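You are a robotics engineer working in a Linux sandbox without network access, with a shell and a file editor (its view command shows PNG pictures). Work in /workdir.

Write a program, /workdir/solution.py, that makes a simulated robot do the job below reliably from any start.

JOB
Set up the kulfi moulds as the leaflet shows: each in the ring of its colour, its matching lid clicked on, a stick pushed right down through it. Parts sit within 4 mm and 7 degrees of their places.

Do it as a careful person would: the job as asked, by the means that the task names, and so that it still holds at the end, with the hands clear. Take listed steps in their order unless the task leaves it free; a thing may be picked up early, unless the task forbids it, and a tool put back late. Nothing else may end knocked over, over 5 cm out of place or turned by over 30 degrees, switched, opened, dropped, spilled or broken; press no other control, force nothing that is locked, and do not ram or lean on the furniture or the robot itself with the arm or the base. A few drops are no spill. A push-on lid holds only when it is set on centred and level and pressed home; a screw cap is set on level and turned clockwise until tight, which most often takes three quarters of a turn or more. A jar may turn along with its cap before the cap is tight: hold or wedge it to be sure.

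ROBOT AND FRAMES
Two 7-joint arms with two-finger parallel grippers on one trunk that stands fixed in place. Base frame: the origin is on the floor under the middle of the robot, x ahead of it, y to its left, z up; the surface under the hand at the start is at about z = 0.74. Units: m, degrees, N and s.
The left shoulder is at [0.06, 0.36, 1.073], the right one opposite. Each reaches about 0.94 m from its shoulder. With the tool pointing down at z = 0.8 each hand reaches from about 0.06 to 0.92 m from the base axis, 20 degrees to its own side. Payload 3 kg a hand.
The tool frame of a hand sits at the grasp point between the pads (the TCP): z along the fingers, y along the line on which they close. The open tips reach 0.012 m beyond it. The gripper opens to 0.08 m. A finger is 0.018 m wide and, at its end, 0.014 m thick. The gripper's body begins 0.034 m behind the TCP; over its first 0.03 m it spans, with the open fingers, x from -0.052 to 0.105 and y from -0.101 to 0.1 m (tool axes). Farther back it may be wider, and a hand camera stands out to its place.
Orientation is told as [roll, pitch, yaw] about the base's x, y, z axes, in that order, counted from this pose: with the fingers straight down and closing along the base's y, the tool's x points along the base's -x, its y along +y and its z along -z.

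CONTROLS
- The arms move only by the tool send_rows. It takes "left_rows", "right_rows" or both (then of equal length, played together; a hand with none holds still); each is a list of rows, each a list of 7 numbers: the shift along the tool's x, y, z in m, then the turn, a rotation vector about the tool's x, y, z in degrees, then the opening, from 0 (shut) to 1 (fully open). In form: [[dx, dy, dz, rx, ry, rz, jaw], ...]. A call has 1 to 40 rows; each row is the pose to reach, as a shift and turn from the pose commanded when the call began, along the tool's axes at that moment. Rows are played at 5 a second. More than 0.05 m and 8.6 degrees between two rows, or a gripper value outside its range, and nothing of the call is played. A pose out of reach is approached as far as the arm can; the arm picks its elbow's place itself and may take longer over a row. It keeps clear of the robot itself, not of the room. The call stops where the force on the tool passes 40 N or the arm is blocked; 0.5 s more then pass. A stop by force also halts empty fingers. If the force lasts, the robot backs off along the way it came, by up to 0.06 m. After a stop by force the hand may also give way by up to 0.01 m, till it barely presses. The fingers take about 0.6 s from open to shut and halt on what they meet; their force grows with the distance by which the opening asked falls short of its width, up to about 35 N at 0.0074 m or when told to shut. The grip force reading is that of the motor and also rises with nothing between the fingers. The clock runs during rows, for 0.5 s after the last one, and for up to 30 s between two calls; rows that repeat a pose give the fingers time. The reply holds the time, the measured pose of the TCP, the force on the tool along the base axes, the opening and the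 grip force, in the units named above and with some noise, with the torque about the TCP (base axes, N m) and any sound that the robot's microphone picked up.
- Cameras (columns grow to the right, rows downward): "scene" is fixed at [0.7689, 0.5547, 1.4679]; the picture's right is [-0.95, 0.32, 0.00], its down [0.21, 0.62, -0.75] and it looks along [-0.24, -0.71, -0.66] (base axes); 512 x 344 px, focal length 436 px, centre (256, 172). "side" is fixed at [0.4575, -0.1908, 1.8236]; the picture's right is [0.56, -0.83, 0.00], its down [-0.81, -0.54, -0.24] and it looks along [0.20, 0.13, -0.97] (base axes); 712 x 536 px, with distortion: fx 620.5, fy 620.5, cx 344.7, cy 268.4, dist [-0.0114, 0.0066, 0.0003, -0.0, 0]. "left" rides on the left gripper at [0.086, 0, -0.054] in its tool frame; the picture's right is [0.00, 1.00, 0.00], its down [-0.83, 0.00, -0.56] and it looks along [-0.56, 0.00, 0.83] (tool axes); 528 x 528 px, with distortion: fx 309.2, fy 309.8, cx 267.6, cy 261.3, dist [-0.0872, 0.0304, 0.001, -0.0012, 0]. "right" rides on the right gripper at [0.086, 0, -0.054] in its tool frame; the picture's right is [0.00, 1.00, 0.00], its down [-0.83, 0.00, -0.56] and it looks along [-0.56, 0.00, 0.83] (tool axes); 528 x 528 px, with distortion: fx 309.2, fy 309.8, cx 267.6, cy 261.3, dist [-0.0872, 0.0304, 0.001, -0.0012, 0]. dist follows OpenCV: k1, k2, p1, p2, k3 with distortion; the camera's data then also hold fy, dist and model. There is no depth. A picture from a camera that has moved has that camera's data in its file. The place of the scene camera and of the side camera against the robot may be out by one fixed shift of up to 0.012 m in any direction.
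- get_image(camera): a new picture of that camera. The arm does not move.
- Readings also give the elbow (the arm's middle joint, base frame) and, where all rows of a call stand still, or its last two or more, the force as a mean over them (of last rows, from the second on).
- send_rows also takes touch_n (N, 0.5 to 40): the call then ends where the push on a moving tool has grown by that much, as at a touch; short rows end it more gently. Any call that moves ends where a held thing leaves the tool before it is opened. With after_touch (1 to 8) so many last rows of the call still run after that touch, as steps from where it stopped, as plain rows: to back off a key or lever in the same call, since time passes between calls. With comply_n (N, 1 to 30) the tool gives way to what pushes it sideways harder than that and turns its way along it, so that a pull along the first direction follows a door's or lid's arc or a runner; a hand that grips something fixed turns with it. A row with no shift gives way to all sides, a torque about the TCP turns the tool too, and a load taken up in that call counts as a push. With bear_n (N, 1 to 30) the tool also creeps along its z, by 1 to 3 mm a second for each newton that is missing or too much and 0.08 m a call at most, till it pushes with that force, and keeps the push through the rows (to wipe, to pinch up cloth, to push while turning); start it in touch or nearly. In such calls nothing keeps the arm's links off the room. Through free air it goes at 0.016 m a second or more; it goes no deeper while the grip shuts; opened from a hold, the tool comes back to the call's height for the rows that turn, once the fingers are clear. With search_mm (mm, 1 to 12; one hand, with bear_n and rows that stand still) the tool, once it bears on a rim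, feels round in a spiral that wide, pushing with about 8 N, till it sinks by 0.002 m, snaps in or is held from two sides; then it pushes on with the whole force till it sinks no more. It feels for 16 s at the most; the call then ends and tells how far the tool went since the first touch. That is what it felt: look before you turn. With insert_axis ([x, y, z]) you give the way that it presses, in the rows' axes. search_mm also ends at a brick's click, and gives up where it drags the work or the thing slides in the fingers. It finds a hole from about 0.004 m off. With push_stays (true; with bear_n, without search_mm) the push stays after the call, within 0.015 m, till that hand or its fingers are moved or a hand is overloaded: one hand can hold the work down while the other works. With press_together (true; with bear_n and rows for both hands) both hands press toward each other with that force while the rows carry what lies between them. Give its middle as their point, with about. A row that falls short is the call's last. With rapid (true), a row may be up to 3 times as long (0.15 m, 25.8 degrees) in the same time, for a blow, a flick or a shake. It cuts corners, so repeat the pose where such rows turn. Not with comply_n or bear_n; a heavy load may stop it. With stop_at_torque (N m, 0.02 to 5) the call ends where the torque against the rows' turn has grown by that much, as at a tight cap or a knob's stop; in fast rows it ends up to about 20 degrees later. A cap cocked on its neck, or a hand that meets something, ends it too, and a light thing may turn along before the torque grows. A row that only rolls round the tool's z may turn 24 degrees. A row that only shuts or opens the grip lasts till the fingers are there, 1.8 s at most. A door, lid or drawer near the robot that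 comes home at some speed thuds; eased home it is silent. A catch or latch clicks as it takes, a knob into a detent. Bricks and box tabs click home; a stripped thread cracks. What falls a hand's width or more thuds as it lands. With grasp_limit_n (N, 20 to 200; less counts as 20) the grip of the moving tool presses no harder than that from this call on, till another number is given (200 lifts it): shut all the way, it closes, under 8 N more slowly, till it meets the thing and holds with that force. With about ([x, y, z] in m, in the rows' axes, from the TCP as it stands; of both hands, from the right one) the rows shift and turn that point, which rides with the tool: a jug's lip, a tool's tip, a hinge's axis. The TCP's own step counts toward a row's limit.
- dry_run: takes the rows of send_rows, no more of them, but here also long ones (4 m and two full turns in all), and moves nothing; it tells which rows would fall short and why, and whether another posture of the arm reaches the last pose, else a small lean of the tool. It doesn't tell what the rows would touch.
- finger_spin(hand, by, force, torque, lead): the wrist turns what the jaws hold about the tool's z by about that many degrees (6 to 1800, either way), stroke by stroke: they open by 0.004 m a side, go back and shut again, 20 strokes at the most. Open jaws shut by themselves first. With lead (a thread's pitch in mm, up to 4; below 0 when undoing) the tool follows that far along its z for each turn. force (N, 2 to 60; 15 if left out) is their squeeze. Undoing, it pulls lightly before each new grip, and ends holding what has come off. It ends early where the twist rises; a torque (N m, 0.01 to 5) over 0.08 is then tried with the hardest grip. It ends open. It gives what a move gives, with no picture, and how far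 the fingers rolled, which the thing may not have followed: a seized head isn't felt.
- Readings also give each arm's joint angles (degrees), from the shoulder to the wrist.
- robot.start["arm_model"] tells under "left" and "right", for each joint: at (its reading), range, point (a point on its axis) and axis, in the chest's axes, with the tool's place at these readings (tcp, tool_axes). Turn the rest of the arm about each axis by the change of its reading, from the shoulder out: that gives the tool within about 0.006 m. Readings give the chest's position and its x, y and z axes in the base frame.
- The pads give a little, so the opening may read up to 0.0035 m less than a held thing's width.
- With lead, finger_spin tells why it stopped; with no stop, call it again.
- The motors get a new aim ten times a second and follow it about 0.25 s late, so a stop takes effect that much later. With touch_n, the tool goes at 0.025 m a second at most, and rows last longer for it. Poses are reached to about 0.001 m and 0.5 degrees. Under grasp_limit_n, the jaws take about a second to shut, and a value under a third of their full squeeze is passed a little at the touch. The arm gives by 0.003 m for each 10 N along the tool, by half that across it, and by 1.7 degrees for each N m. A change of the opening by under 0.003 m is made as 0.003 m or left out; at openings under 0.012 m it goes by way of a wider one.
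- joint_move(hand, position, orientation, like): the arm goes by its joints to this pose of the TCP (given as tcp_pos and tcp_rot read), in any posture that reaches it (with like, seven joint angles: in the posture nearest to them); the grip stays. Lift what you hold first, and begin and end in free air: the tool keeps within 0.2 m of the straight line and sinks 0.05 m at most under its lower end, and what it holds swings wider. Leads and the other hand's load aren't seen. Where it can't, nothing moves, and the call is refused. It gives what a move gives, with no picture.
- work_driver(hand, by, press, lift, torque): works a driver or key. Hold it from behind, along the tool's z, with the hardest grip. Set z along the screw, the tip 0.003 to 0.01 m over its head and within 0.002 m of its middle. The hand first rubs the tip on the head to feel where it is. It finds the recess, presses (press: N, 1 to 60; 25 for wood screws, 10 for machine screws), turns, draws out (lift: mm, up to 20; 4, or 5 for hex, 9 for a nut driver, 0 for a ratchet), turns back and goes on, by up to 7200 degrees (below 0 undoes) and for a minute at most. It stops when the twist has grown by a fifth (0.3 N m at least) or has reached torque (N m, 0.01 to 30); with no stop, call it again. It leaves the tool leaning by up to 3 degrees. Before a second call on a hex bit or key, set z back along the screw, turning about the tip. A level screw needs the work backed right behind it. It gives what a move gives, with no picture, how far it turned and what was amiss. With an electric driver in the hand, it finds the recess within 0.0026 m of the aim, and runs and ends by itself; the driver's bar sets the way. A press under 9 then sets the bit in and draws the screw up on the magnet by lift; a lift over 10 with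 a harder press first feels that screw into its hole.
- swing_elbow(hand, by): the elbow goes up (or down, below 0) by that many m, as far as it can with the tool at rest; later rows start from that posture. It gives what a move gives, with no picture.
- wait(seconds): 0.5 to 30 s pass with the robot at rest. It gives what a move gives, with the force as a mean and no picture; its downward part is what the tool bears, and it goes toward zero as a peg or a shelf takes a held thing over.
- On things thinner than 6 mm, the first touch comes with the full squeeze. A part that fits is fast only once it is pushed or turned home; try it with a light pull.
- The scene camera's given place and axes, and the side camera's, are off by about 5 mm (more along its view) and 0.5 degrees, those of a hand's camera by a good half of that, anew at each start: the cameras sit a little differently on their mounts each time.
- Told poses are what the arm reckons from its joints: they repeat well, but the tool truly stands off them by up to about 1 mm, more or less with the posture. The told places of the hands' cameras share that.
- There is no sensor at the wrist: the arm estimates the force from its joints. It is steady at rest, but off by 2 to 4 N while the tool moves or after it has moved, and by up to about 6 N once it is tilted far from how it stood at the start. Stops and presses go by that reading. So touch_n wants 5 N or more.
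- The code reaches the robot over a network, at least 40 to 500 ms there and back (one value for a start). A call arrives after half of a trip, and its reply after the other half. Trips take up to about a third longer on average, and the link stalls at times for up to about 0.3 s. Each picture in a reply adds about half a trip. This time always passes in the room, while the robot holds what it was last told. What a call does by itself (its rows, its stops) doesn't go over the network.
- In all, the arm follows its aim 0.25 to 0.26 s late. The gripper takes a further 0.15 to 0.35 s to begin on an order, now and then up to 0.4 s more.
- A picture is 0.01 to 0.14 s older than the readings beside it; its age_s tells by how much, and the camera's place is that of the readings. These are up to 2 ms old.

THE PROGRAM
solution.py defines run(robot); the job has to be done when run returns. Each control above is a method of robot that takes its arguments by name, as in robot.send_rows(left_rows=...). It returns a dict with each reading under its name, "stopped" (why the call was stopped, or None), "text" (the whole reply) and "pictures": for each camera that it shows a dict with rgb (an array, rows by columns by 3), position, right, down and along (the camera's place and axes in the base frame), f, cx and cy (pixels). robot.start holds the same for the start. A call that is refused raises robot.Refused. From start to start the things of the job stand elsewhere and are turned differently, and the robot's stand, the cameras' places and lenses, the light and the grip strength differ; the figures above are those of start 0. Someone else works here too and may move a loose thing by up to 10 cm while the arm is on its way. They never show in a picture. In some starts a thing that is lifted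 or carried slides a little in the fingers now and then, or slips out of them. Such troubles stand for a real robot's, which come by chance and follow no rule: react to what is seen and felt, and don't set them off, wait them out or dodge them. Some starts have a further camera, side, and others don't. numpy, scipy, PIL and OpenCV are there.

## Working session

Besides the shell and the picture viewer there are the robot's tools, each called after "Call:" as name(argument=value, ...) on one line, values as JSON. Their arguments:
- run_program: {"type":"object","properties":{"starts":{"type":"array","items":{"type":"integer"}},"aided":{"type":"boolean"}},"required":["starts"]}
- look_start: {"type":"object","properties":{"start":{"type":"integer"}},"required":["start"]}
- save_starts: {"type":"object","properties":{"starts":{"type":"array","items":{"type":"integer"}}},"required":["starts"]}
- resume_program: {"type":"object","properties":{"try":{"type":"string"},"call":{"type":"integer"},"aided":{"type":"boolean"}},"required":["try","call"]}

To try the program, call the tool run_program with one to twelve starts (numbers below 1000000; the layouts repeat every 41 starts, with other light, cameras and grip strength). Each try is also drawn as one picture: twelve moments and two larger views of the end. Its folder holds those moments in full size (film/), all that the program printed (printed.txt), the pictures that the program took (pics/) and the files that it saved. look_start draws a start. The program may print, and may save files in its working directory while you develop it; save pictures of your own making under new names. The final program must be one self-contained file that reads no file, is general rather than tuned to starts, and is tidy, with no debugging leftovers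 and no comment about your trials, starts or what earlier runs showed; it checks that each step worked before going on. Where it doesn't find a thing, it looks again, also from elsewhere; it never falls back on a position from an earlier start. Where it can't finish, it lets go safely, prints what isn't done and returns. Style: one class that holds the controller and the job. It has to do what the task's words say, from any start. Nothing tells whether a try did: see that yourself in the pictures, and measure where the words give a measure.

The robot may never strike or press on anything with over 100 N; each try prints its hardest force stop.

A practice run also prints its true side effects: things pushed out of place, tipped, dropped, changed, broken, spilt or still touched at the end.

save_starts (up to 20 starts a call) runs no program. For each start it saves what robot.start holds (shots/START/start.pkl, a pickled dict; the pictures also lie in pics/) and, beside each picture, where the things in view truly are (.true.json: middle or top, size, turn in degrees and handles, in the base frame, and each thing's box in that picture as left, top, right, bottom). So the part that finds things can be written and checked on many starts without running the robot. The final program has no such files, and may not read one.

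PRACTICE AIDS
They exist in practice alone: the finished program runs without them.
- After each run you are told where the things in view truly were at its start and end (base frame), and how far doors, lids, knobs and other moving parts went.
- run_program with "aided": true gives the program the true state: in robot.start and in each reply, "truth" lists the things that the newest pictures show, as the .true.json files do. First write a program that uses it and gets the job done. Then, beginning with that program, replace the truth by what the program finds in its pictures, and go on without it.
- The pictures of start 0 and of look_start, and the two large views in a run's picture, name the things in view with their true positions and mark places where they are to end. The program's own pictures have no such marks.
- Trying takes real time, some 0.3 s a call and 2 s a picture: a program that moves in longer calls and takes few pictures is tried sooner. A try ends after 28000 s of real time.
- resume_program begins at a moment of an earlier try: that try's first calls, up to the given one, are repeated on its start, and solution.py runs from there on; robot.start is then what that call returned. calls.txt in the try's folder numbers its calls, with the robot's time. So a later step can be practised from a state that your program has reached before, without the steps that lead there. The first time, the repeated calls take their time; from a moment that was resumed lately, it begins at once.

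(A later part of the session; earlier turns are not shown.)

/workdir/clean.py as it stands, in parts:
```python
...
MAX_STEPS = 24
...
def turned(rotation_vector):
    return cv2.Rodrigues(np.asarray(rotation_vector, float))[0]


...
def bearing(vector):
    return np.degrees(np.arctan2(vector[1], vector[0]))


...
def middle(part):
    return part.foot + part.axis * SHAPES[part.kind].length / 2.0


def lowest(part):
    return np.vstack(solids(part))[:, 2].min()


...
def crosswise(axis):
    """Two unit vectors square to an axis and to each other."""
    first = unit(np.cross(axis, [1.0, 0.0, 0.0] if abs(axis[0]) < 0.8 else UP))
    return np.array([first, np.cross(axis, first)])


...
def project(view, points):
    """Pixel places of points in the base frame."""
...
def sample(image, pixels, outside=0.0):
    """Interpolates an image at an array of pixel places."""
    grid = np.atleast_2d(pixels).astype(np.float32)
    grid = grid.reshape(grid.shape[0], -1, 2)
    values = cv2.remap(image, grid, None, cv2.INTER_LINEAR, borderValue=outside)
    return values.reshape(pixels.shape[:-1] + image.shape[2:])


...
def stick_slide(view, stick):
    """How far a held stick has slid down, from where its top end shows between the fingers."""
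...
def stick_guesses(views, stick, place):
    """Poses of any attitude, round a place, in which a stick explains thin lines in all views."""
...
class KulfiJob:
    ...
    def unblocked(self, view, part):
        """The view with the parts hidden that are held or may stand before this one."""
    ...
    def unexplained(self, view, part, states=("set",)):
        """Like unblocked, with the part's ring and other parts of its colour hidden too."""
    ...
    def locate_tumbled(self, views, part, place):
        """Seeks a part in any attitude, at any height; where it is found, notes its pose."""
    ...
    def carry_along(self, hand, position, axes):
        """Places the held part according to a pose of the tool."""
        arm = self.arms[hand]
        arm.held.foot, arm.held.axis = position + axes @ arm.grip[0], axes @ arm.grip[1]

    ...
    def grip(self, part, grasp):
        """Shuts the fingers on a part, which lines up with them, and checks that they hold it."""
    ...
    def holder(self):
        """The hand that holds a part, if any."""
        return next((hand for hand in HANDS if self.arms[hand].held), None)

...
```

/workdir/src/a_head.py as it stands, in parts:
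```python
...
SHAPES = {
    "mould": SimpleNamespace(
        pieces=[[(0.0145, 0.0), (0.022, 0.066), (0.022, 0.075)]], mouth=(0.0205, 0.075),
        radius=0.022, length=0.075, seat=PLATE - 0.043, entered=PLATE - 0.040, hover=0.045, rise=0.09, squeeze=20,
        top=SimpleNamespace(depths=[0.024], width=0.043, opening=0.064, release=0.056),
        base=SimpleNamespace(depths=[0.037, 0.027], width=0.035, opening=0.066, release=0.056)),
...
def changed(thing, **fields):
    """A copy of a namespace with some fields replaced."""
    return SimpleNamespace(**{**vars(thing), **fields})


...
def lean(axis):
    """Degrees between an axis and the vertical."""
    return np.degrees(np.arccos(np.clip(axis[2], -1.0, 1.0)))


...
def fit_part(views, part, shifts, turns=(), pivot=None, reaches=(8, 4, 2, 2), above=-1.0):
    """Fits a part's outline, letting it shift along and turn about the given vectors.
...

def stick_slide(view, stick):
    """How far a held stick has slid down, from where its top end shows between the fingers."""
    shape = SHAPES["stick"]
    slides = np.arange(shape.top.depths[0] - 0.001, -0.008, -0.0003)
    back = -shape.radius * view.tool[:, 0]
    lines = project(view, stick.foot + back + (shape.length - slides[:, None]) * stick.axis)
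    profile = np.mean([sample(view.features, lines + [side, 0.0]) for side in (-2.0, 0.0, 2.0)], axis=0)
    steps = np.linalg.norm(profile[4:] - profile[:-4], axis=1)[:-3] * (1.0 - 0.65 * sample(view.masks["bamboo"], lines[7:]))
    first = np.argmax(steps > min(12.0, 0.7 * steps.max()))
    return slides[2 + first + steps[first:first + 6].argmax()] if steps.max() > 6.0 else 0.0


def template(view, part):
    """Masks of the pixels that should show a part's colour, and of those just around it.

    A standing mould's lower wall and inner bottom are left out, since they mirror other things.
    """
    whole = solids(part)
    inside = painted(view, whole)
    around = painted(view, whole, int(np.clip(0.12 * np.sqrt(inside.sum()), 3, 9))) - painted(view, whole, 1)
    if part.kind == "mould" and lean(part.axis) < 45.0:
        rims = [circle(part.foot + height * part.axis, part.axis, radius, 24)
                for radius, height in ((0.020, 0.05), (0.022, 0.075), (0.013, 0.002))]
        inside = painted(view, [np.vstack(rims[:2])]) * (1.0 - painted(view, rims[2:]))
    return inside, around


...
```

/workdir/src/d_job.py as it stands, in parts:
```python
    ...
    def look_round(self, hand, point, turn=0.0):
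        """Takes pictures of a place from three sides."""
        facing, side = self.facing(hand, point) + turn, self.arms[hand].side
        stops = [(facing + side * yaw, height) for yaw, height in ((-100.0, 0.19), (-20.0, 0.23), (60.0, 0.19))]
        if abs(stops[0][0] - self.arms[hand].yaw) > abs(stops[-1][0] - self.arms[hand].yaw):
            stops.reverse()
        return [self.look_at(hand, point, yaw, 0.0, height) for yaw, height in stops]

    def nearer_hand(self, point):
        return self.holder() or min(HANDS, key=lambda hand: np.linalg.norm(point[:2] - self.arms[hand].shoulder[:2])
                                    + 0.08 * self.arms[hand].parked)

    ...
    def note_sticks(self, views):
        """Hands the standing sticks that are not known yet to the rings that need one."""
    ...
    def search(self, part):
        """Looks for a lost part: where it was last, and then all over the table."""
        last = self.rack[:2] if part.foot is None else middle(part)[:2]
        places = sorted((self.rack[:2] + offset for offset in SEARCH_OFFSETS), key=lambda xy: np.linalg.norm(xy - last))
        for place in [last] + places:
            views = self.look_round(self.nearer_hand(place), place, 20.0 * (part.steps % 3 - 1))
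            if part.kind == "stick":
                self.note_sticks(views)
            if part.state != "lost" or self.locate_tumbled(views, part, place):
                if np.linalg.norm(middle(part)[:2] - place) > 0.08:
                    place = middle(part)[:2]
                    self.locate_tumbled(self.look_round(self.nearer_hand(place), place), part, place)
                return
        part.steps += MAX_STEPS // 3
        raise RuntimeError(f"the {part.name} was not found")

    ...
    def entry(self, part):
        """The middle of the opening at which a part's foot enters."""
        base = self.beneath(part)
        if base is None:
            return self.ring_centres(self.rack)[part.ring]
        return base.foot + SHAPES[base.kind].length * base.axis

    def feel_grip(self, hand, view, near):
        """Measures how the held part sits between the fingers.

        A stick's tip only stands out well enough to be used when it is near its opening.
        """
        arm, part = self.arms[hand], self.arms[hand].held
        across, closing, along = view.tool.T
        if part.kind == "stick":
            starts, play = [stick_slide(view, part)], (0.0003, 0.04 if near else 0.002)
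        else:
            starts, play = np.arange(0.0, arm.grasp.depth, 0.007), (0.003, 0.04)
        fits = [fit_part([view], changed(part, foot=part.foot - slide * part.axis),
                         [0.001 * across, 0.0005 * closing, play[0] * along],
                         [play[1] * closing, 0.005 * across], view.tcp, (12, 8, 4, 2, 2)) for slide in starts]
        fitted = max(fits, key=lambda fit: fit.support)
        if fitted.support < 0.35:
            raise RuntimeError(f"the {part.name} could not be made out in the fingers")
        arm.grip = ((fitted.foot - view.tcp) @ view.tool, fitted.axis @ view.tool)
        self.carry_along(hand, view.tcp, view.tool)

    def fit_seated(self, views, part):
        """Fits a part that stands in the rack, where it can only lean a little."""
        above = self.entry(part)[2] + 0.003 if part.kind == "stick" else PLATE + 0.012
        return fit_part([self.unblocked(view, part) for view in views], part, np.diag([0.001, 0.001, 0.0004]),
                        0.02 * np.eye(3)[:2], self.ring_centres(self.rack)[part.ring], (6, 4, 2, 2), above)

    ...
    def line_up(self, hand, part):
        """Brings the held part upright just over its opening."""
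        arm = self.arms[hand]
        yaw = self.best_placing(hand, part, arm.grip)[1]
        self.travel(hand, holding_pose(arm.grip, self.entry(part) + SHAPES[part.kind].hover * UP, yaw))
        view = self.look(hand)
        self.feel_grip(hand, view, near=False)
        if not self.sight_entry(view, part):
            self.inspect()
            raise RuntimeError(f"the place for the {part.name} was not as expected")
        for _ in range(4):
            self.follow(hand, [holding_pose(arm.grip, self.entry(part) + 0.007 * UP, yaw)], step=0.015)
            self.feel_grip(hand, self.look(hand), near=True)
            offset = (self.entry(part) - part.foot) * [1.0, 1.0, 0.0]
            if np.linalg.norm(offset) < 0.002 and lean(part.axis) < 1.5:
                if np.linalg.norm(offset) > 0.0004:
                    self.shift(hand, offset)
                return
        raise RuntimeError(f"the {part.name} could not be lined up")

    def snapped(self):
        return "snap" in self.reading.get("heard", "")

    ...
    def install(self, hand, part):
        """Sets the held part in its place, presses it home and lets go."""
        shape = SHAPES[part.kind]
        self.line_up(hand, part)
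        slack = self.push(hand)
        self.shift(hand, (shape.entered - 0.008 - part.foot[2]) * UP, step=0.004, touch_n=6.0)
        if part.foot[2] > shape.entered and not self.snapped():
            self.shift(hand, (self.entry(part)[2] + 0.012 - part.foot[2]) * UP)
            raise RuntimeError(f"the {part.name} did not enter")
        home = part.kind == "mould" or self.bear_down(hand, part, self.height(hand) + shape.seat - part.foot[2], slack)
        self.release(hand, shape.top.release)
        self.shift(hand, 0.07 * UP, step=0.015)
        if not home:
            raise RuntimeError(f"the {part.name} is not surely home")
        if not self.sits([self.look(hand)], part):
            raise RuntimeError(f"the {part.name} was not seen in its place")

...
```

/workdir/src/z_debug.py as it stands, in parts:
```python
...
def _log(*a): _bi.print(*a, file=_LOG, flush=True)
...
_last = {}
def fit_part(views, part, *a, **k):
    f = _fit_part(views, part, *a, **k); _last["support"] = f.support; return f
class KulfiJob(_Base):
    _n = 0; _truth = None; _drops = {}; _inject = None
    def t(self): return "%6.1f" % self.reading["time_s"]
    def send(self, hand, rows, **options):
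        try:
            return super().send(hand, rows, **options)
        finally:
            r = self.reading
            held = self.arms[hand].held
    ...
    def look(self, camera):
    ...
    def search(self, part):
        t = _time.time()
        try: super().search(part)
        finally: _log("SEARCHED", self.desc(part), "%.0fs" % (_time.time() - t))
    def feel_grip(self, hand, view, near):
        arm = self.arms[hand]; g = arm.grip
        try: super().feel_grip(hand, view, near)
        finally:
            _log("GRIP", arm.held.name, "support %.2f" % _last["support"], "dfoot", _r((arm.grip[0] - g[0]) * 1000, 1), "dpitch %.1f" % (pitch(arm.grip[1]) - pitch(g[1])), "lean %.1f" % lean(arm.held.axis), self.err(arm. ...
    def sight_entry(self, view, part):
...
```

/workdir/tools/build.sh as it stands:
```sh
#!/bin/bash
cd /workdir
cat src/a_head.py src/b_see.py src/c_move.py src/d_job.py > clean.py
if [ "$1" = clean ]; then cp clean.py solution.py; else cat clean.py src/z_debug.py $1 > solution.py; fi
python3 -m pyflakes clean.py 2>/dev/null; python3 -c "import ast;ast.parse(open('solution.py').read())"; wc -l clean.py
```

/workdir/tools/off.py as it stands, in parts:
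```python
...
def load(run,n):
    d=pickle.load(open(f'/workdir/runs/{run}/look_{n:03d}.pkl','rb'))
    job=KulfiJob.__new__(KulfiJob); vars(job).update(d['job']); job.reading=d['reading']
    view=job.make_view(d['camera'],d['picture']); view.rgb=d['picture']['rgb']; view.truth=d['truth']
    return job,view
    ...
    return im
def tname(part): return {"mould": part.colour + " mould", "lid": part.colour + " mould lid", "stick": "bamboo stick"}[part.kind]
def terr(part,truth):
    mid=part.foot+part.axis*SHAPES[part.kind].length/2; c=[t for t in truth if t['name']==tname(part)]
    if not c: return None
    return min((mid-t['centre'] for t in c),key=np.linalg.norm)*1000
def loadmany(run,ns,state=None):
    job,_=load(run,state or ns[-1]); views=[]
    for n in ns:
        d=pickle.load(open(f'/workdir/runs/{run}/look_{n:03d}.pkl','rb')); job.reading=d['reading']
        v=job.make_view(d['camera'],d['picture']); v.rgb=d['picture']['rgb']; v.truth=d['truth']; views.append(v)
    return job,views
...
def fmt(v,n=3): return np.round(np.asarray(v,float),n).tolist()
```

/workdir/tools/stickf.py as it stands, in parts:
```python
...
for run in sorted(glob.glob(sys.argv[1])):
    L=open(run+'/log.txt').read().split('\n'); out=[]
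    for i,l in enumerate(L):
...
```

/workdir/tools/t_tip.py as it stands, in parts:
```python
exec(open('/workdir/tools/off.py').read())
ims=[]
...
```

```bash
cd /workdir; cat > tools/t_tip2.py <<'E'
exec(open('/workdir/tools/off.py').read())
import re
import matplotlib; matplotlib.use('Agg'); import matplotlib.pyplot as plt
fig,ax=plt.subplots(6,2,figsize=(14,12)); cols={}
for run in sorted(glob.glob('runs/009*')+glob.glob('runs/010*')):
    L=open(run+'/log.txt').read().split('\n'); seen={}
    for i,l in enumerate(L):
        if l.startswith('GRIP') and 'stick' in l:
            name=l.split()[1]; seen[name]=seen.get(name,0)+1
            if seen[name]>2: continue
            n=int(L[i-1].split()[2]); job,v=load(run[5:],n); part=job.arms[job.holder()].held
            sl=stick_slide(v,part); tip=part.foot-sl*part.axis+0.0025*v.tool[:,0]
            ang=np.arange(-20,20,0.15); pts=np.array([v.tcp+turned(np.radians(a)*v.tool[:,1])@(tip-v.tcp) for a in ang])
            lines=project(v,pts)
            prof=np.mean([sample(v.features,lines+[s,0.0]) for s in(-1.0,0,1.0)],axis=0)
            st=np.linalg.norm(prof[6:]-prof[:-6],axis=1)
            k=list(seen).index(name)
            ax[k,seen[name]-1].plot(ang[3:-3],st,lw=0.7); ax[k,seen[name]-1].set_title(name,fontsize=8); ax[k,seen[name]-1].set_ylim(0,60)
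print(lines[[0,-1]])
plt.tight_layout(); plt.savefig('view/plot.png',dpi=80)
E
python3 tools/t_tip2.py
```

```text
Traceback (most recent call last):
  File "/workdir/tools/t_tip2.py", line 3, in <module>
    import matplotlib; matplotlib.use('Agg'); import matplotlib.pyplot as plt
    ^^^^^^^^^^^^^^^^^
ModuleNotFoundError: No module named 'matplotlib'
```

```bash
cd /workdir; python3 - <<'E'
s=open('tools/t_tip2.py').read()
s=s.replace("import matplotlib; matplotlib.use('Agg'); import matplotlib.pyplot as plt\n","").replace("fig,ax=plt.subplots(6,2,figsize=(14,12)); cols={}","im=np.full((6*150,1200,3),255,np.uint8); rng=np.random.default_rng(0)\nfor k in range(6):\n  for c in (0,1):\n    for lev in (0,10,20): cv2.line(im,(c*600,k*150+145-int(lev*2.3)),(c*600+590,k*150+145-int(lev*2.3)),(200,200,200))\n    for a in (-10,0,10): cv2.line(im,(c*600+300+a*14,k*150),(c*600+300+a*14,k*150+145),(200,200,200))")
s=s.replace("ax[k,seen[name]-1].plot(ang[3:-3],st,lw=0.7); ax[k,seen[name]-1].set_title(name,fontsize=8); ax[k,seen[name]-1].set_ylim(0,60)","cv2.polylines(im,[np.column_stack([(seen[name]-1)*600+300+ang[3:-3]*14,k*150+145-np.minimum(st,60)*2.3]).astype(np.int32)],False,tuple(int(x) for x in rng.integers(0,200,3))); cv2.putText(im,name,(5,k*150+15),0,0.5,(0,0,0))")
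s=s.replace("plt.tight_layout(); plt.savefig('view/plot.png',dpi=80)","cv2.imwrite('view/plot.png',im)")
open('tools/t_tip2.py','w').write(s)
E
python3 tools/t_tip2.py
```

```text
[[264.36927563 279.50016351]
 [263.53858172 165.99571601]]
```

View /workdir/view/plot.png

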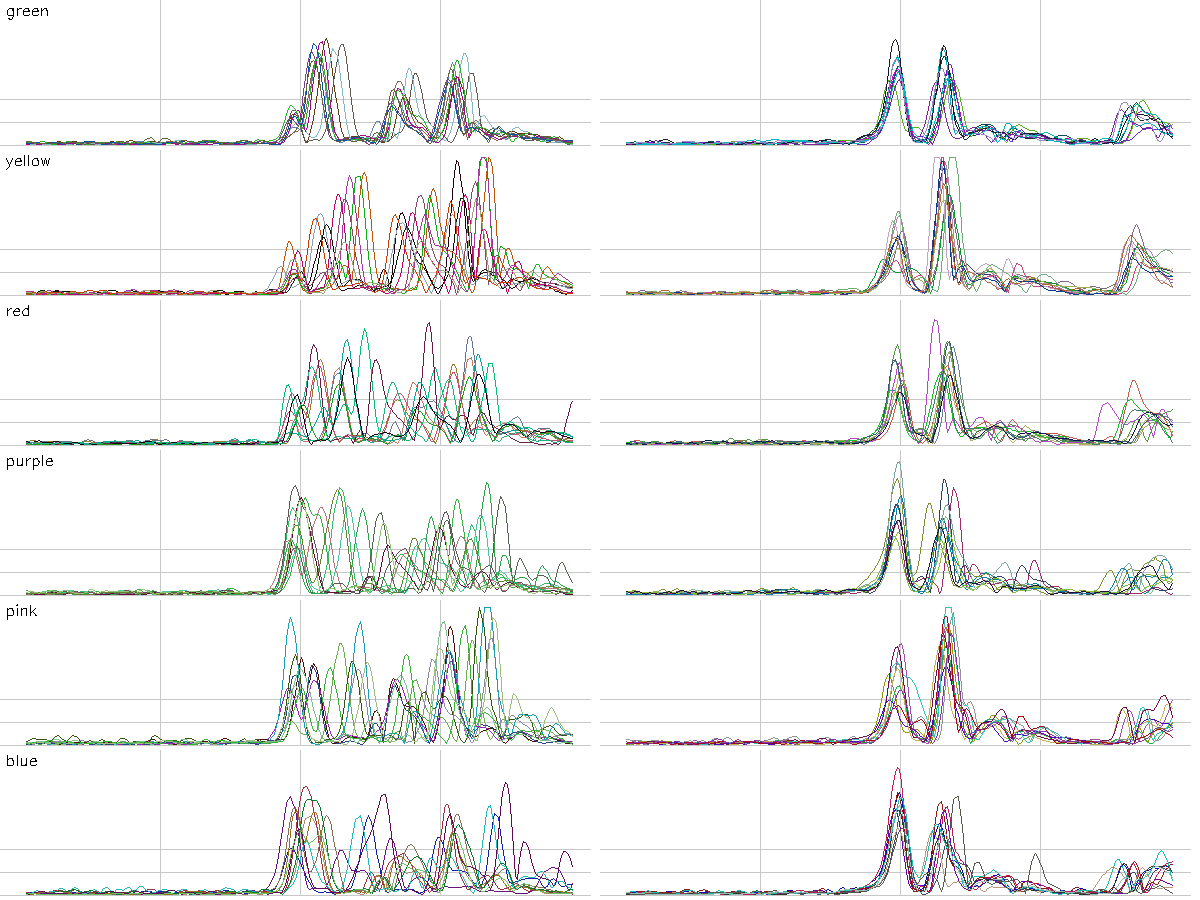

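```bash
cd /workdir; python3 - <<'E'
import re
s=open('src/a_head.py').read()
a=s.index('def stick_slide'); b=s.index('def template')
s=s[:a]+'''def colour_steps(view, pixels, span):
    """How much the colour changes round each of a line of pixels that runs up the picture."""
    profile = np.mean([sample(view.features, pixels + [side, 0.0]) for side in (-1.5, 0.0, 1.5)], axis=0)
    return np.pad(np.linalg.norm(profile[2 * span:] - profile[:-2 * span], axis=1), span)


def first_peak(places, steps, least, width):
    """The place of the first step of some strength, or zero if there is none."""
    first = np.argmax(steps > least)
    return places[first + steps[first:first + width].argmax()] if steps[first] > least else 0.0


def stick_slide(view, stick):
    """How far a held stick has slid down, from where its top end shows between the fingers."""
    shape = SHAPES["stick"]
    slides = np.arange(shape.top.depths[0] - 0.001, -0.008, -0.0003)
    back = -shape.radius * view.tool[:, 0]
    pixels = project(view, stick.foot + back + (shape.length - slides[:, None]) * stick.axis)
    steps = colour_steps(view, pixels, 2)[:-5] * (1.0 - 0.65 * sample(view.masks["bamboo"], pixels[5:]))
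    return first_peak(slides, steps, np.clip(0.7 * steps.max(), 6.0, 12.0), 6)


def stick_swing(view, tip):
    """By what angle about the closing line a held stick's visible end lies off a supposed tip."""
    angles = np.arange(-20.0, 20.0, 0.15)
    arm = tip + SHAPES["stick"].radius * view.tool[:, 0] - view.tcp
    places = view.tcp + Rotation.from_rotvec(np.radians(angles)[:, None] * view.tool[:, 1]).apply(arm)
    return first_peak(angles, colour_steps(view, project(view, places), 3), 8.0, 9)


'''+s[b:]
open('src/a_head.py','w').write(s)

s=open('src/d_job.py').read()
a=s.index('    def feel_grip'); b=s.index('    def fit_seated')
s=s[:a]+'''    def feel_grip(self, hand, view, near):
        """Measures how the held part sits between the fingers.

        A stick's tip only stands out well enough to be used when it is near its opening.
        """
        arm, part = self.arms[hand], self.arms[hand].held
        across, closing, along = view.tool.T
        if part.kind == "stick":
            slid = changed(part, foot=part.foot - stick_slide(view, part) * part.axis)
            fitted = fit_part([view], slid, [0.0005 * closing], [0.005 * across], view.tcp, (6, 4, 2, 2))
            swing = turned(np.radians(stick_swing(view, fitted.foot) * near) * closing)
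            fitted.foot, fitted.axis = view.tcp + swing @ (fitted.foot - view.tcp), swing @ fitted.axis
        else:
            fitted = max((fit_part([view], changed(part, foot=part.foot - slide * part.axis),
                                   [0.001 * across, 0.0005 * closing, 0.003 * along], [0.04 * closing],
                                   view.tcp, (12, 8, 4, 2, 2))
                          for slide in np.arange(0.0, arm.grasp.depth, 0.007)), key=lambda fit: fit.support)
        if fitted.support < 0.35:
            raise RuntimeError(f"the {part.name} could not be made out in the fingers")
        arm.grip = ((fitted.foot - view.tcp) @ view.tool, fitted.axis @ view.tool)
        self.carry_along(hand, view.tcp, view.tool)

'''+s[b:]
s=s.replace("if np.linalg.norm(offset) < 0.002 and lean(part.axis) < 1.5:","if np.linalg.norm(offset) < 0.002 and lean(part.axis) < 2.0:")
s=s.replace('''        if part.foot[2] > shape.entered and not self.snapped():
            self.shift''','''        entered = part.foot[2] < shape.entered or self.snapped()
        if not entered or part.kind == "stick" and abs(stick_swing(self.look(hand), self.entry(part)) - 1.0) > 3.5:
            self.shift''')
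open('src/d_job.py','w').write(s)
s=open('src/z_debug.py').read()
s=s.replace('''class KulfiJob(_Base):''','''_swing = stick_swing
def stick_swing(view, tip):
    a = _swing(view, tip); _log("SWING %.1f" % a); return a
class KulfiJob(_Base):''')
s=s.replace('''_last["support"] = f.support; return f''','''_last["support"] = f.support; _last["best"] = max(_last.get("best", 0), f.support); return f''')
s=s.replace('''arm = self.arms[hand]; g = arm.grip
''','''arm = self.arms[hand]; g = arm.grip; _last["best"] = 0
''').replace('''"GRIP", arm.held.name, "support %.2f" % _last["support"]''','''"GRIP", arm.held.name, "support %.2f" % _last["best"]''')
open('src/z_debug.py','w').write(s)
E
tools/build.sh
cat > tools/t_grip.py <<'E'
exec(open('/workdir/tools/off.py').read())
res={}
for run in sorted(glob.glob('runs/009*')+glob.glob('runs/010*')):
    L=open(run+'/log.txt').read().split('\n'); seen={}
    for i,l in enumerate(L):
        if l.startswith('GRIP'):
            name=' '.join(l.split()[1:4]); seen[name]=seen.get(name,0)+1
            if seen[name]>2: continue
            n=int(L[i-1].split()[2]); job,v=load(run[5:],n); h=job.holder(); part=job.arms[h].held; g=job.arms[h].grip
            try: job.feel_grip(h,v,seen[name]==2)
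            except RuntimeError as e: print(run,n,e); continue
            e=terr(part,v.truth); d=(job.arms[h].grip[0]-g[0])*1000
            if e is not None: res.setdefault((part.kind,seen[name]),[]).append([*e,*d])
            if e is not None and np.abs(e).max()>2.0 or np.abs(d).max()>2.5: print(run,n,name,fmt(e,1) if e is not None else None,fmt(d,1))
for k,r in res.items(): r=np.array(r); print(k,len(r),'mean',fmt(r.mean(0),2),'sd',fmt(r.std(0),2))
E
python3 tools/t_grip.py; python3 tools/looks.py 010_start8 3 0.8 94 95 96 97 98 99
```

```text
1569 clean.py
runs/010_start1 24 red ring's mould [2.0, 1.2, -0.0] [-0.3, 0.1, 0.2]
runs/010_start1 29 purple ring's mould [2.3, 0.8, 0.1] [-0.1, 0.0, 0.1]
runs/010_start1 33 pink ring's mould [2.0, 1.0, 0.8] [0.5, -0.5, -0.9]
runs/010_start1 38 blue ring's mould [2.7, 0.7, 0.5] [0.4, 1.4, -0.9]
runs/010_start1 39 blue ring's mould [2.0, 1.4, 0.9] [0.1, 0.1, -0.0]
runs/010_start1 121 red ring's stick [3.1, 1.0, 0.6] [-0.4, -0.0, 0.3]
runs/010_start1 125 purple ring's stick [2.3, 0.7, -0.2] [0.0, 0.8, -0.4]
runs/010_start1 126 purple ring's stick [3.1, 0.5, -0.8] [-1.6, -0.0, 1.4]
runs/010_start1 135 blue ring's stick [2.4, 1.2, 0.0] [0.0, 0.8, -1.0]
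runs/010_start2 113 blue ring's stick [-0.7, 0.4, 0.0] [2.2, -0.3, 19.0]
runs/010_start4 103 blue ring's stick [2.4, -0.6, 2.3] [-0.7, -0.6, -2.7]
runs/010_start4 104 blue ring's stick [2.4, -0.6, 0.1] [0.1, 0.0, 2.0]
runs/010_start5 54 yellow ring's lid [0.5, 2.3, 0.8] [-0.2, 0.2, 0.0]
runs/010_start5 157 red ring's stick [0.9, 2.3, -0.3] [4.6, 0.4, 12.0]
runs/010_start6 101 red ring's stick [0.7, -2.0, 0.5] [-0.0, -1.0, -0.4]
runs/010_start6 107 purple ring's stick [0.7, -2.1, -1.4] [-0.1, 0.0, -0.1]
runs/010_start9 139 pink ring's stick [2.2, 0.5, 0.7] [-0.1, 0.2, -0.7]
('mould', 1) 60 mean [0.52, -0.22, 0.62, 0.06, 0.04, -0.77] sd [0.69, 0.57, 0.32, 0.42, 0.81, 0.42]
('mould', 2) 60 mean [0.66, -0.22, 0.58, -0.07, 0.0, 0.05] sd [0.79, 0.66, 0.36, 0.16, 0.07, 0.1]
('lid', 1) 40 mean [0.45, 0.52, 0.57, 0.3, 0.02, -0.54] sd [0.44, 0.57, 0.37, 0.32, 0.33, 0.21]
('lid', 2) 40 mean [0.24, 0.47, 0.69, 0.09, 0.07, 0.01] sd [0.44, 0.69, 0.4, 0.29, 0.08, 0.45]
('stick', 1) 60 mean [0.48, 0.11, 0.49, 0.07, -0.0, -0.02] sd [0.82, 0.74, 0.55, 0.66, 0.48, 3.0]
('stick', 2) 60 mean [0.76, 0.24, 0.32, -0.44, -0.01, 0.19] sd [0.71, 0.83, 0.55, 0.45, 0.04, 0.4]
```

View /workdir/view/looks.png

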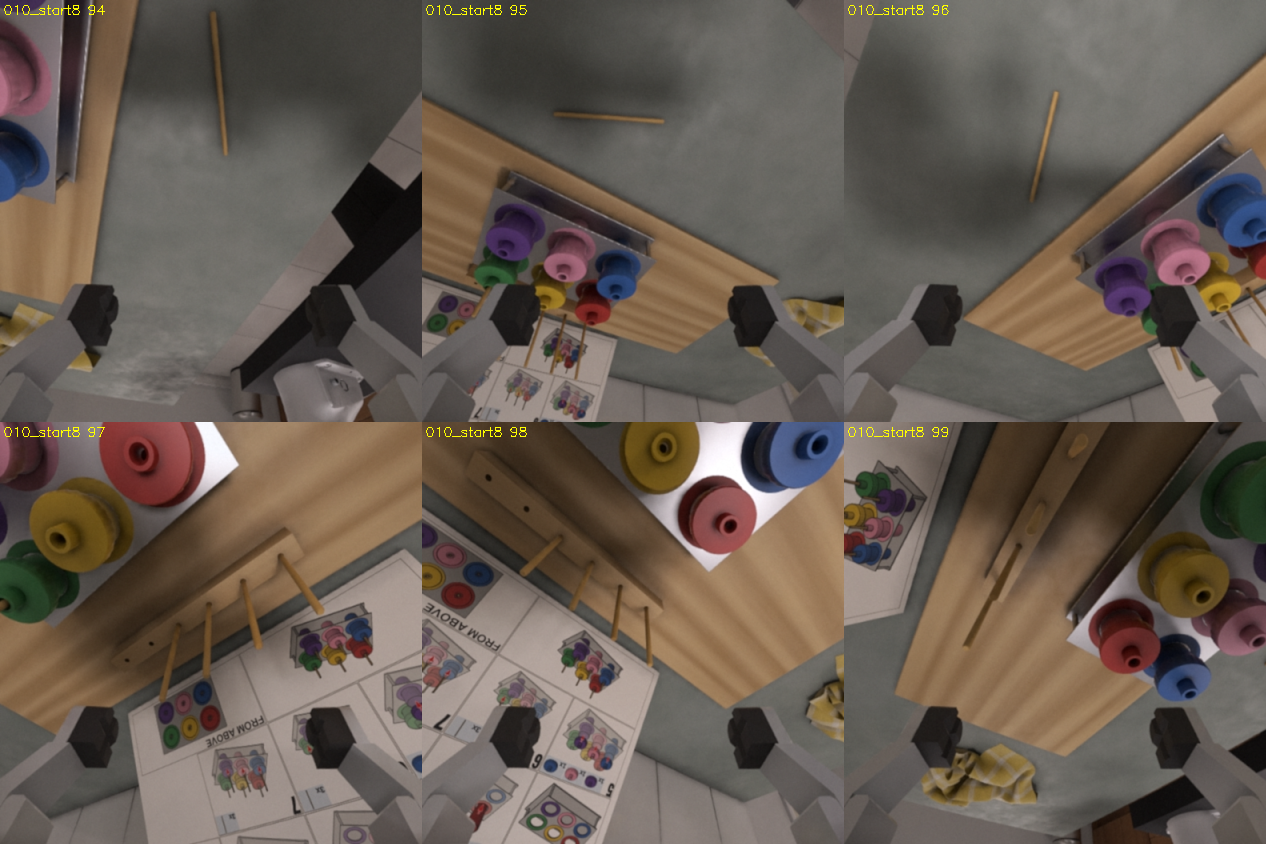

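```bash
cd /workdir; cat > tools/t_stick.py <<'E'
exec(open('/workdir/tools/off.py').read())
import re
cases=[]
for run in sorted(sum([glob.glob('runs/'+p) for p in sys.argv[1].split(',')],[])):
    L=[l for l in open(run+'/log.txt').read().split('\n') if ' send' not in l]
    for i,l in enumerate(L):
        if l.startswith('SEARCHED') and 'stick' in l:
            j=i-1; ns=[]
            while ' look ' in L[j]: ns.insert(0,int(L[j].split()[2])); j-=1
            ns=ns[len(ns)%3:]
            for k in range(0,len(ns),3): cases.append((run[5:],ns[k:k+3],' '.join(l.split()[1:4])))
for run,ns,name in cases[int(sys.argv[2]) if len(sys.argv)>2 else 0:int(sys.argv[3]) if len(sys.argv)>3 else 999]:
    job,views=loadmany(run,ns); part=[p for p in job.parts if p.name==name][0]
    place=np.mean([v.position[:2] for v in views],0)
    tr=[t for v in views for t in v.truth if t['name']=='bamboo stick' and t['tilt']>5]
    t0=time.time(); blank=changed(part,foot=None)
    G=list(stick_guesses([job.unexplained(v,blank,('loose','set')) for v in views],part,place))
    print(run,ns,'place',fmt(place,2),'true',tr[0]['centre'] if tr else None,tr[0]['tilt'] if tr else '')
    for g in G:
        f=fit_part([job.unblocked(v,g) for v in views],g,0.006*np.eye(3),0.1*crosswise(g.axis))
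        ok=tr and np.linalg.norm(middle(f)-tr[0]['centre'])<0.008
        print('    ','TRUE ' if ok else '     ',fmt(middle(g)),'->',fmt(middle(f)),'lean %.0f az %.0f support %.2f low %.4f'%(lean(f.axis),bearing(f.axis),f.support,lowest(f)))
E
python3 tools/t_stick.py '010_start[2689]' 2>&1 | head -70
```

```text
010_start2 [90, 91, 92] place [0.62, -0.13] true [0.735, -0.083, 0.751] 90
     TRUE  [0.735, -0.082, 0.751] -> [0.736, -0.083, 0.753] lean 92 az 75 support 0.68 low 0.7483
           [0.742, -0.049, 0.757] -> [0.742, -0.052, 0.758] lean 86 az 76 support 0.42 low 0.7505
           [0.732, -0.069, 0.792] -> [0.73, -0.073, 0.787] lean 57 az -111 support 0.48 low 0.7513
           [0.739, -0.055, 0.781] -> [0.738, -0.059, 0.779] lean 48 az -116 support 0.29 low 0.7356
010_start2 [93, 94, 95] place [0.71, -0.11] true [0.735, -0.083, 0.751] 90
     TRUE  [0.736, -0.084, 0.747] -> [0.736, -0.083, 0.747] lean 93 az -103 support 0.56 low 0.7412
           [0.691, -0.072, 0.76] -> [0.691, -0.073, 0.758] lean 90 az 90 support 0.57 low 0.7553
           [0.748, -0.034, 0.75] -> [0.747, -0.035, 0.748] lean 83 az -106 support 0.37 low 0.7385
           [0.624, -0.126, 0.756] -> [0.623, -0.127, 0.756] lean 22 az -24 support 0.17 low 0.6975
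010_start6 [93, 94, 95] place [0.64, 0.01] true [0.627, 0.023, 0.845] 99
     TRUE  [0.627, 0.024, 0.844] -> [0.626, 0.023, 0.846] lean 81 az 38 support 0.92 low 0.8339
           [0.754, 0.095, 0.754] -> [0.756, 0.096, 0.751] lean 90 az -90 support 0.73 low 0.7484
           [0.756, 0.111, 0.748] -> [0.756, 0.105, 0.751] lean 90 az -90 support 0.66 low 0.7482
           [0.641, 0.03, 0.837] -> [0.642, 0.031, 0.839] lean 87 az -146 support 0.40 low 0.8332
010_start6 [96, 97, 98] place [0.77, 0.16] true [0.627, 0.023, 0.845] 99
           [0.782, 0.092, 0.756] -> [0.782, 0.094, 0.759] lean 90 az 90 support 0.49 low 0.7565
           [0.879, 0.146, 0.793] -> [0.879, 0.145, 0.788] lean 23 az 164 support 0.39 low 0.7292
           [0.649, 0.048, 0.78] -> [0.649, 0.051, 0.78] lean 49 az 13 support 0.31 low 0.7371
           [0.879, 0.154, 0.81] -> [0.88, 0.153, 0.808] lean 19 az 150 support 0.34 low 0.7477
010_start8 [94, 95, 96] place [0.44, -0.13] true [0.48, -0.142, 0.742] 90
     TRUE  [0.48, -0.142, 0.742] -> [0.48, -0.142, 0.743] lean 91 az -63 support 0.94 low 0.7394
     TRUE  [0.477, -0.139, 0.757] -> [0.48, -0.142, 0.744] lean 88 az 117 support 0.94 low 0.7392
           [0.485, -0.155, 0.751] -> [0.485, -0.152, 0.744] lean 88 az 117 support 0.85 low 0.7391
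           [0.491, -0.166, 0.735] -> [0.495, -0.171, 0.742] lean 85 az 118 support 0.72 low 0.7343
010_start8 [97, 98, 99] place [0.76, -0.08] true [0.48, -0.142, 0.742] 90
           [0.741, -0.071, 0.76] -> [0.741, -0.074, 0.758] lean 90 az -90 support 0.50 low 0.7550
           [0.697, -0.108, 0.753] -> [0.696, -0.106, 0.747] lean 30 az 25 support 0.42 low 0.6914
           [0.686, -0.111, 0.818] -> [0.682, -0.114, 0.809] lean 25 az 11 support 0.17 low 0.7512
           [0.692, -0.127, 0.805] -> [0.689, -0.129, 0.799] lean 31 az 49 support 0.24 low 0.7436
010_start8 [101, 102, 103] place [0.76, -0.08] true [0.48, -0.142, 0.742] 90
           [0.704, -0.105, 0.763] -> [0.703, -0.105, 0.762] lean 21 az 42 support 0.30 low 0.7027
           [0.694, -0.107, 0.751] -> [0.695, -0.112, 0.747] lean 33 az 45 support 0.36 low 0.6932
           [0.688, -0.111, 0.82] -> [0.689, -0.112, 0.82] lean 27 az 6 support 0.19 low 0.7634
           [0.692, -0.125, 0.811] -> [0.693, -0.124, 0.814] lean 26 az 44 support 0.17 low 0.7571
010_start8 [104, 105, 106] place [0.76, -0.13] true [0.48, -0.142, 0.742] 90
           [0.703, -0.099, 0.801] -> [0.701, -0.099, 0.797] lean 11 az -87 support 0.29 low 0.7349
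           [0.741, -0.078, 0.76] -> [0.74, -0.076, 0.755] lean 90 az -90 support 0.48 low 0.7523
           [0.696, -0.095, 0.753] -> [0.693, -0.096, 0.747] lean 31 az 2 support 0.31 low 0.6922
           [0.803, -0.051, 0.76] -> [0.806, -0.054, 0.763] lean 90 az -90 support 0.57 low 0.7601
010_start9 [103, 104, 105] place [0.62, -0.08] true [0.686, -0.034, 0.803] 32
           [0.753, -0.004, 0.758] -> [0.755, -0.005, 0.754] lean 89 az -91 support 0.60 low 0.7497
           [0.678, -0.048, 0.777] -> [0.679, -0.049, 0.776] lean 9 az -106 support 0.23 low 0.7142
           [0.691, -0.033, 0.793] -> [0.69, -0.03, 0.791] lean 30 az -152 support 0.49 low 0.7355
           [0.668, -0.055, 0.811] -> [0.669, -0.054, 0.806] lean 25 az -171 support 0.25 low 0.7485
010_start9 [108, 109, 110] place [0.66, -0.06] true [0.686, -0.034, 0.803] 32
     TRUE  [0.687, -0.034, 0.803] -> [0.686, -0.034, 0.803] lean 32 az -157 support 0.76 low 0.7484
           [0.675, -0.041, 0.816] -> [0.678, -0.039, 0.815] lean 37 az -150 support 0.39 low 0.7635
           [0.698, -0.029, 0.781] -> [0.696, -0.028, 0.779] lean 30 az -153 support 0.56 low 0.7234
           [0.659, -0.047, 0.773] -> [0.657, -0.045, 0.768] lean 14 az 17 support 0.52 low 0.7064
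010_start9 [121, 122, 123] place [0.41, -0.15] true [0.434, -0.127, 0.742] 90
     TRUE  [0.435, -0.127, 0.742] -> [0.435, -0.127, 0.745] lean 89 az -59 support 0.94 low 0.7417
     TRUE  [0.433, -0.126, 0.758] -> [0.435, -0.127, 0.745] lean 89 az -59 support 0.92 low 0.7417
           [0.545, -0.011, 0.751] -> [0.544, -0.019, 0.756] lean 91 az -90 support 0.71 low 0.7526
           [0.518, -0.097, 0.752] -> [0.519, -0.097, 0.744] lean 95 az 89 support 0.36 low 0.7360
010_start9 [124, 125, 126] place [0.72, -0.11] true [0.434, -0.127, 0.742] 90
           [0.69, -0.027, 0.755] -> [0.69, -0.022, 0.756] lean 87 az 89 support 0.68 low 0.7500
           [0.868, -0.108, 0.791] -> [0.869, -0.106, 0.79] lean 21 az -175 support 0.36 low 0.7305
           [0.852, -0.108, 0.836] -> [0.854, -0.106, 0.827] lean 22 az -148 support 0.21 low 0.7685
           [0.633, -0.021, 0.744] -> [0.633, -0.021, 0.744] lean 32 az -38 support 0.00 low 0.6897
```

```bash
cd /workdir; python3 - <<'E'
s=open('src/d_job.py').read()
a=s.index('        for place in [last] + places:'); b=s.index('        part.steps += MAX_STEPS // 3')
s=s[:a]+'''        for place in [last] + places:
            for _ in range(2):
                views = self.look_round(self.nearer_hand(place), place, 20.0 * (part.steps % 3 - 1))
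                if part.kind == "stick" and part.foot is None:
                    self.note_sticks(views)
                if part.state == "lost" and not self.locate_tumbled(views, part, place):
                    break
                if np.linalg.norm(middle(part)[:2] - place) < 0.09:
                    return
                place, part.state = middle(part)[:2], "lost"
'''+s[b:]
open('src/d_job.py','w').write(s)
E
tools/build.sh; rm -f runs/00[3-8]*/look_*.pkl
```

```text
1570 clean.py
```

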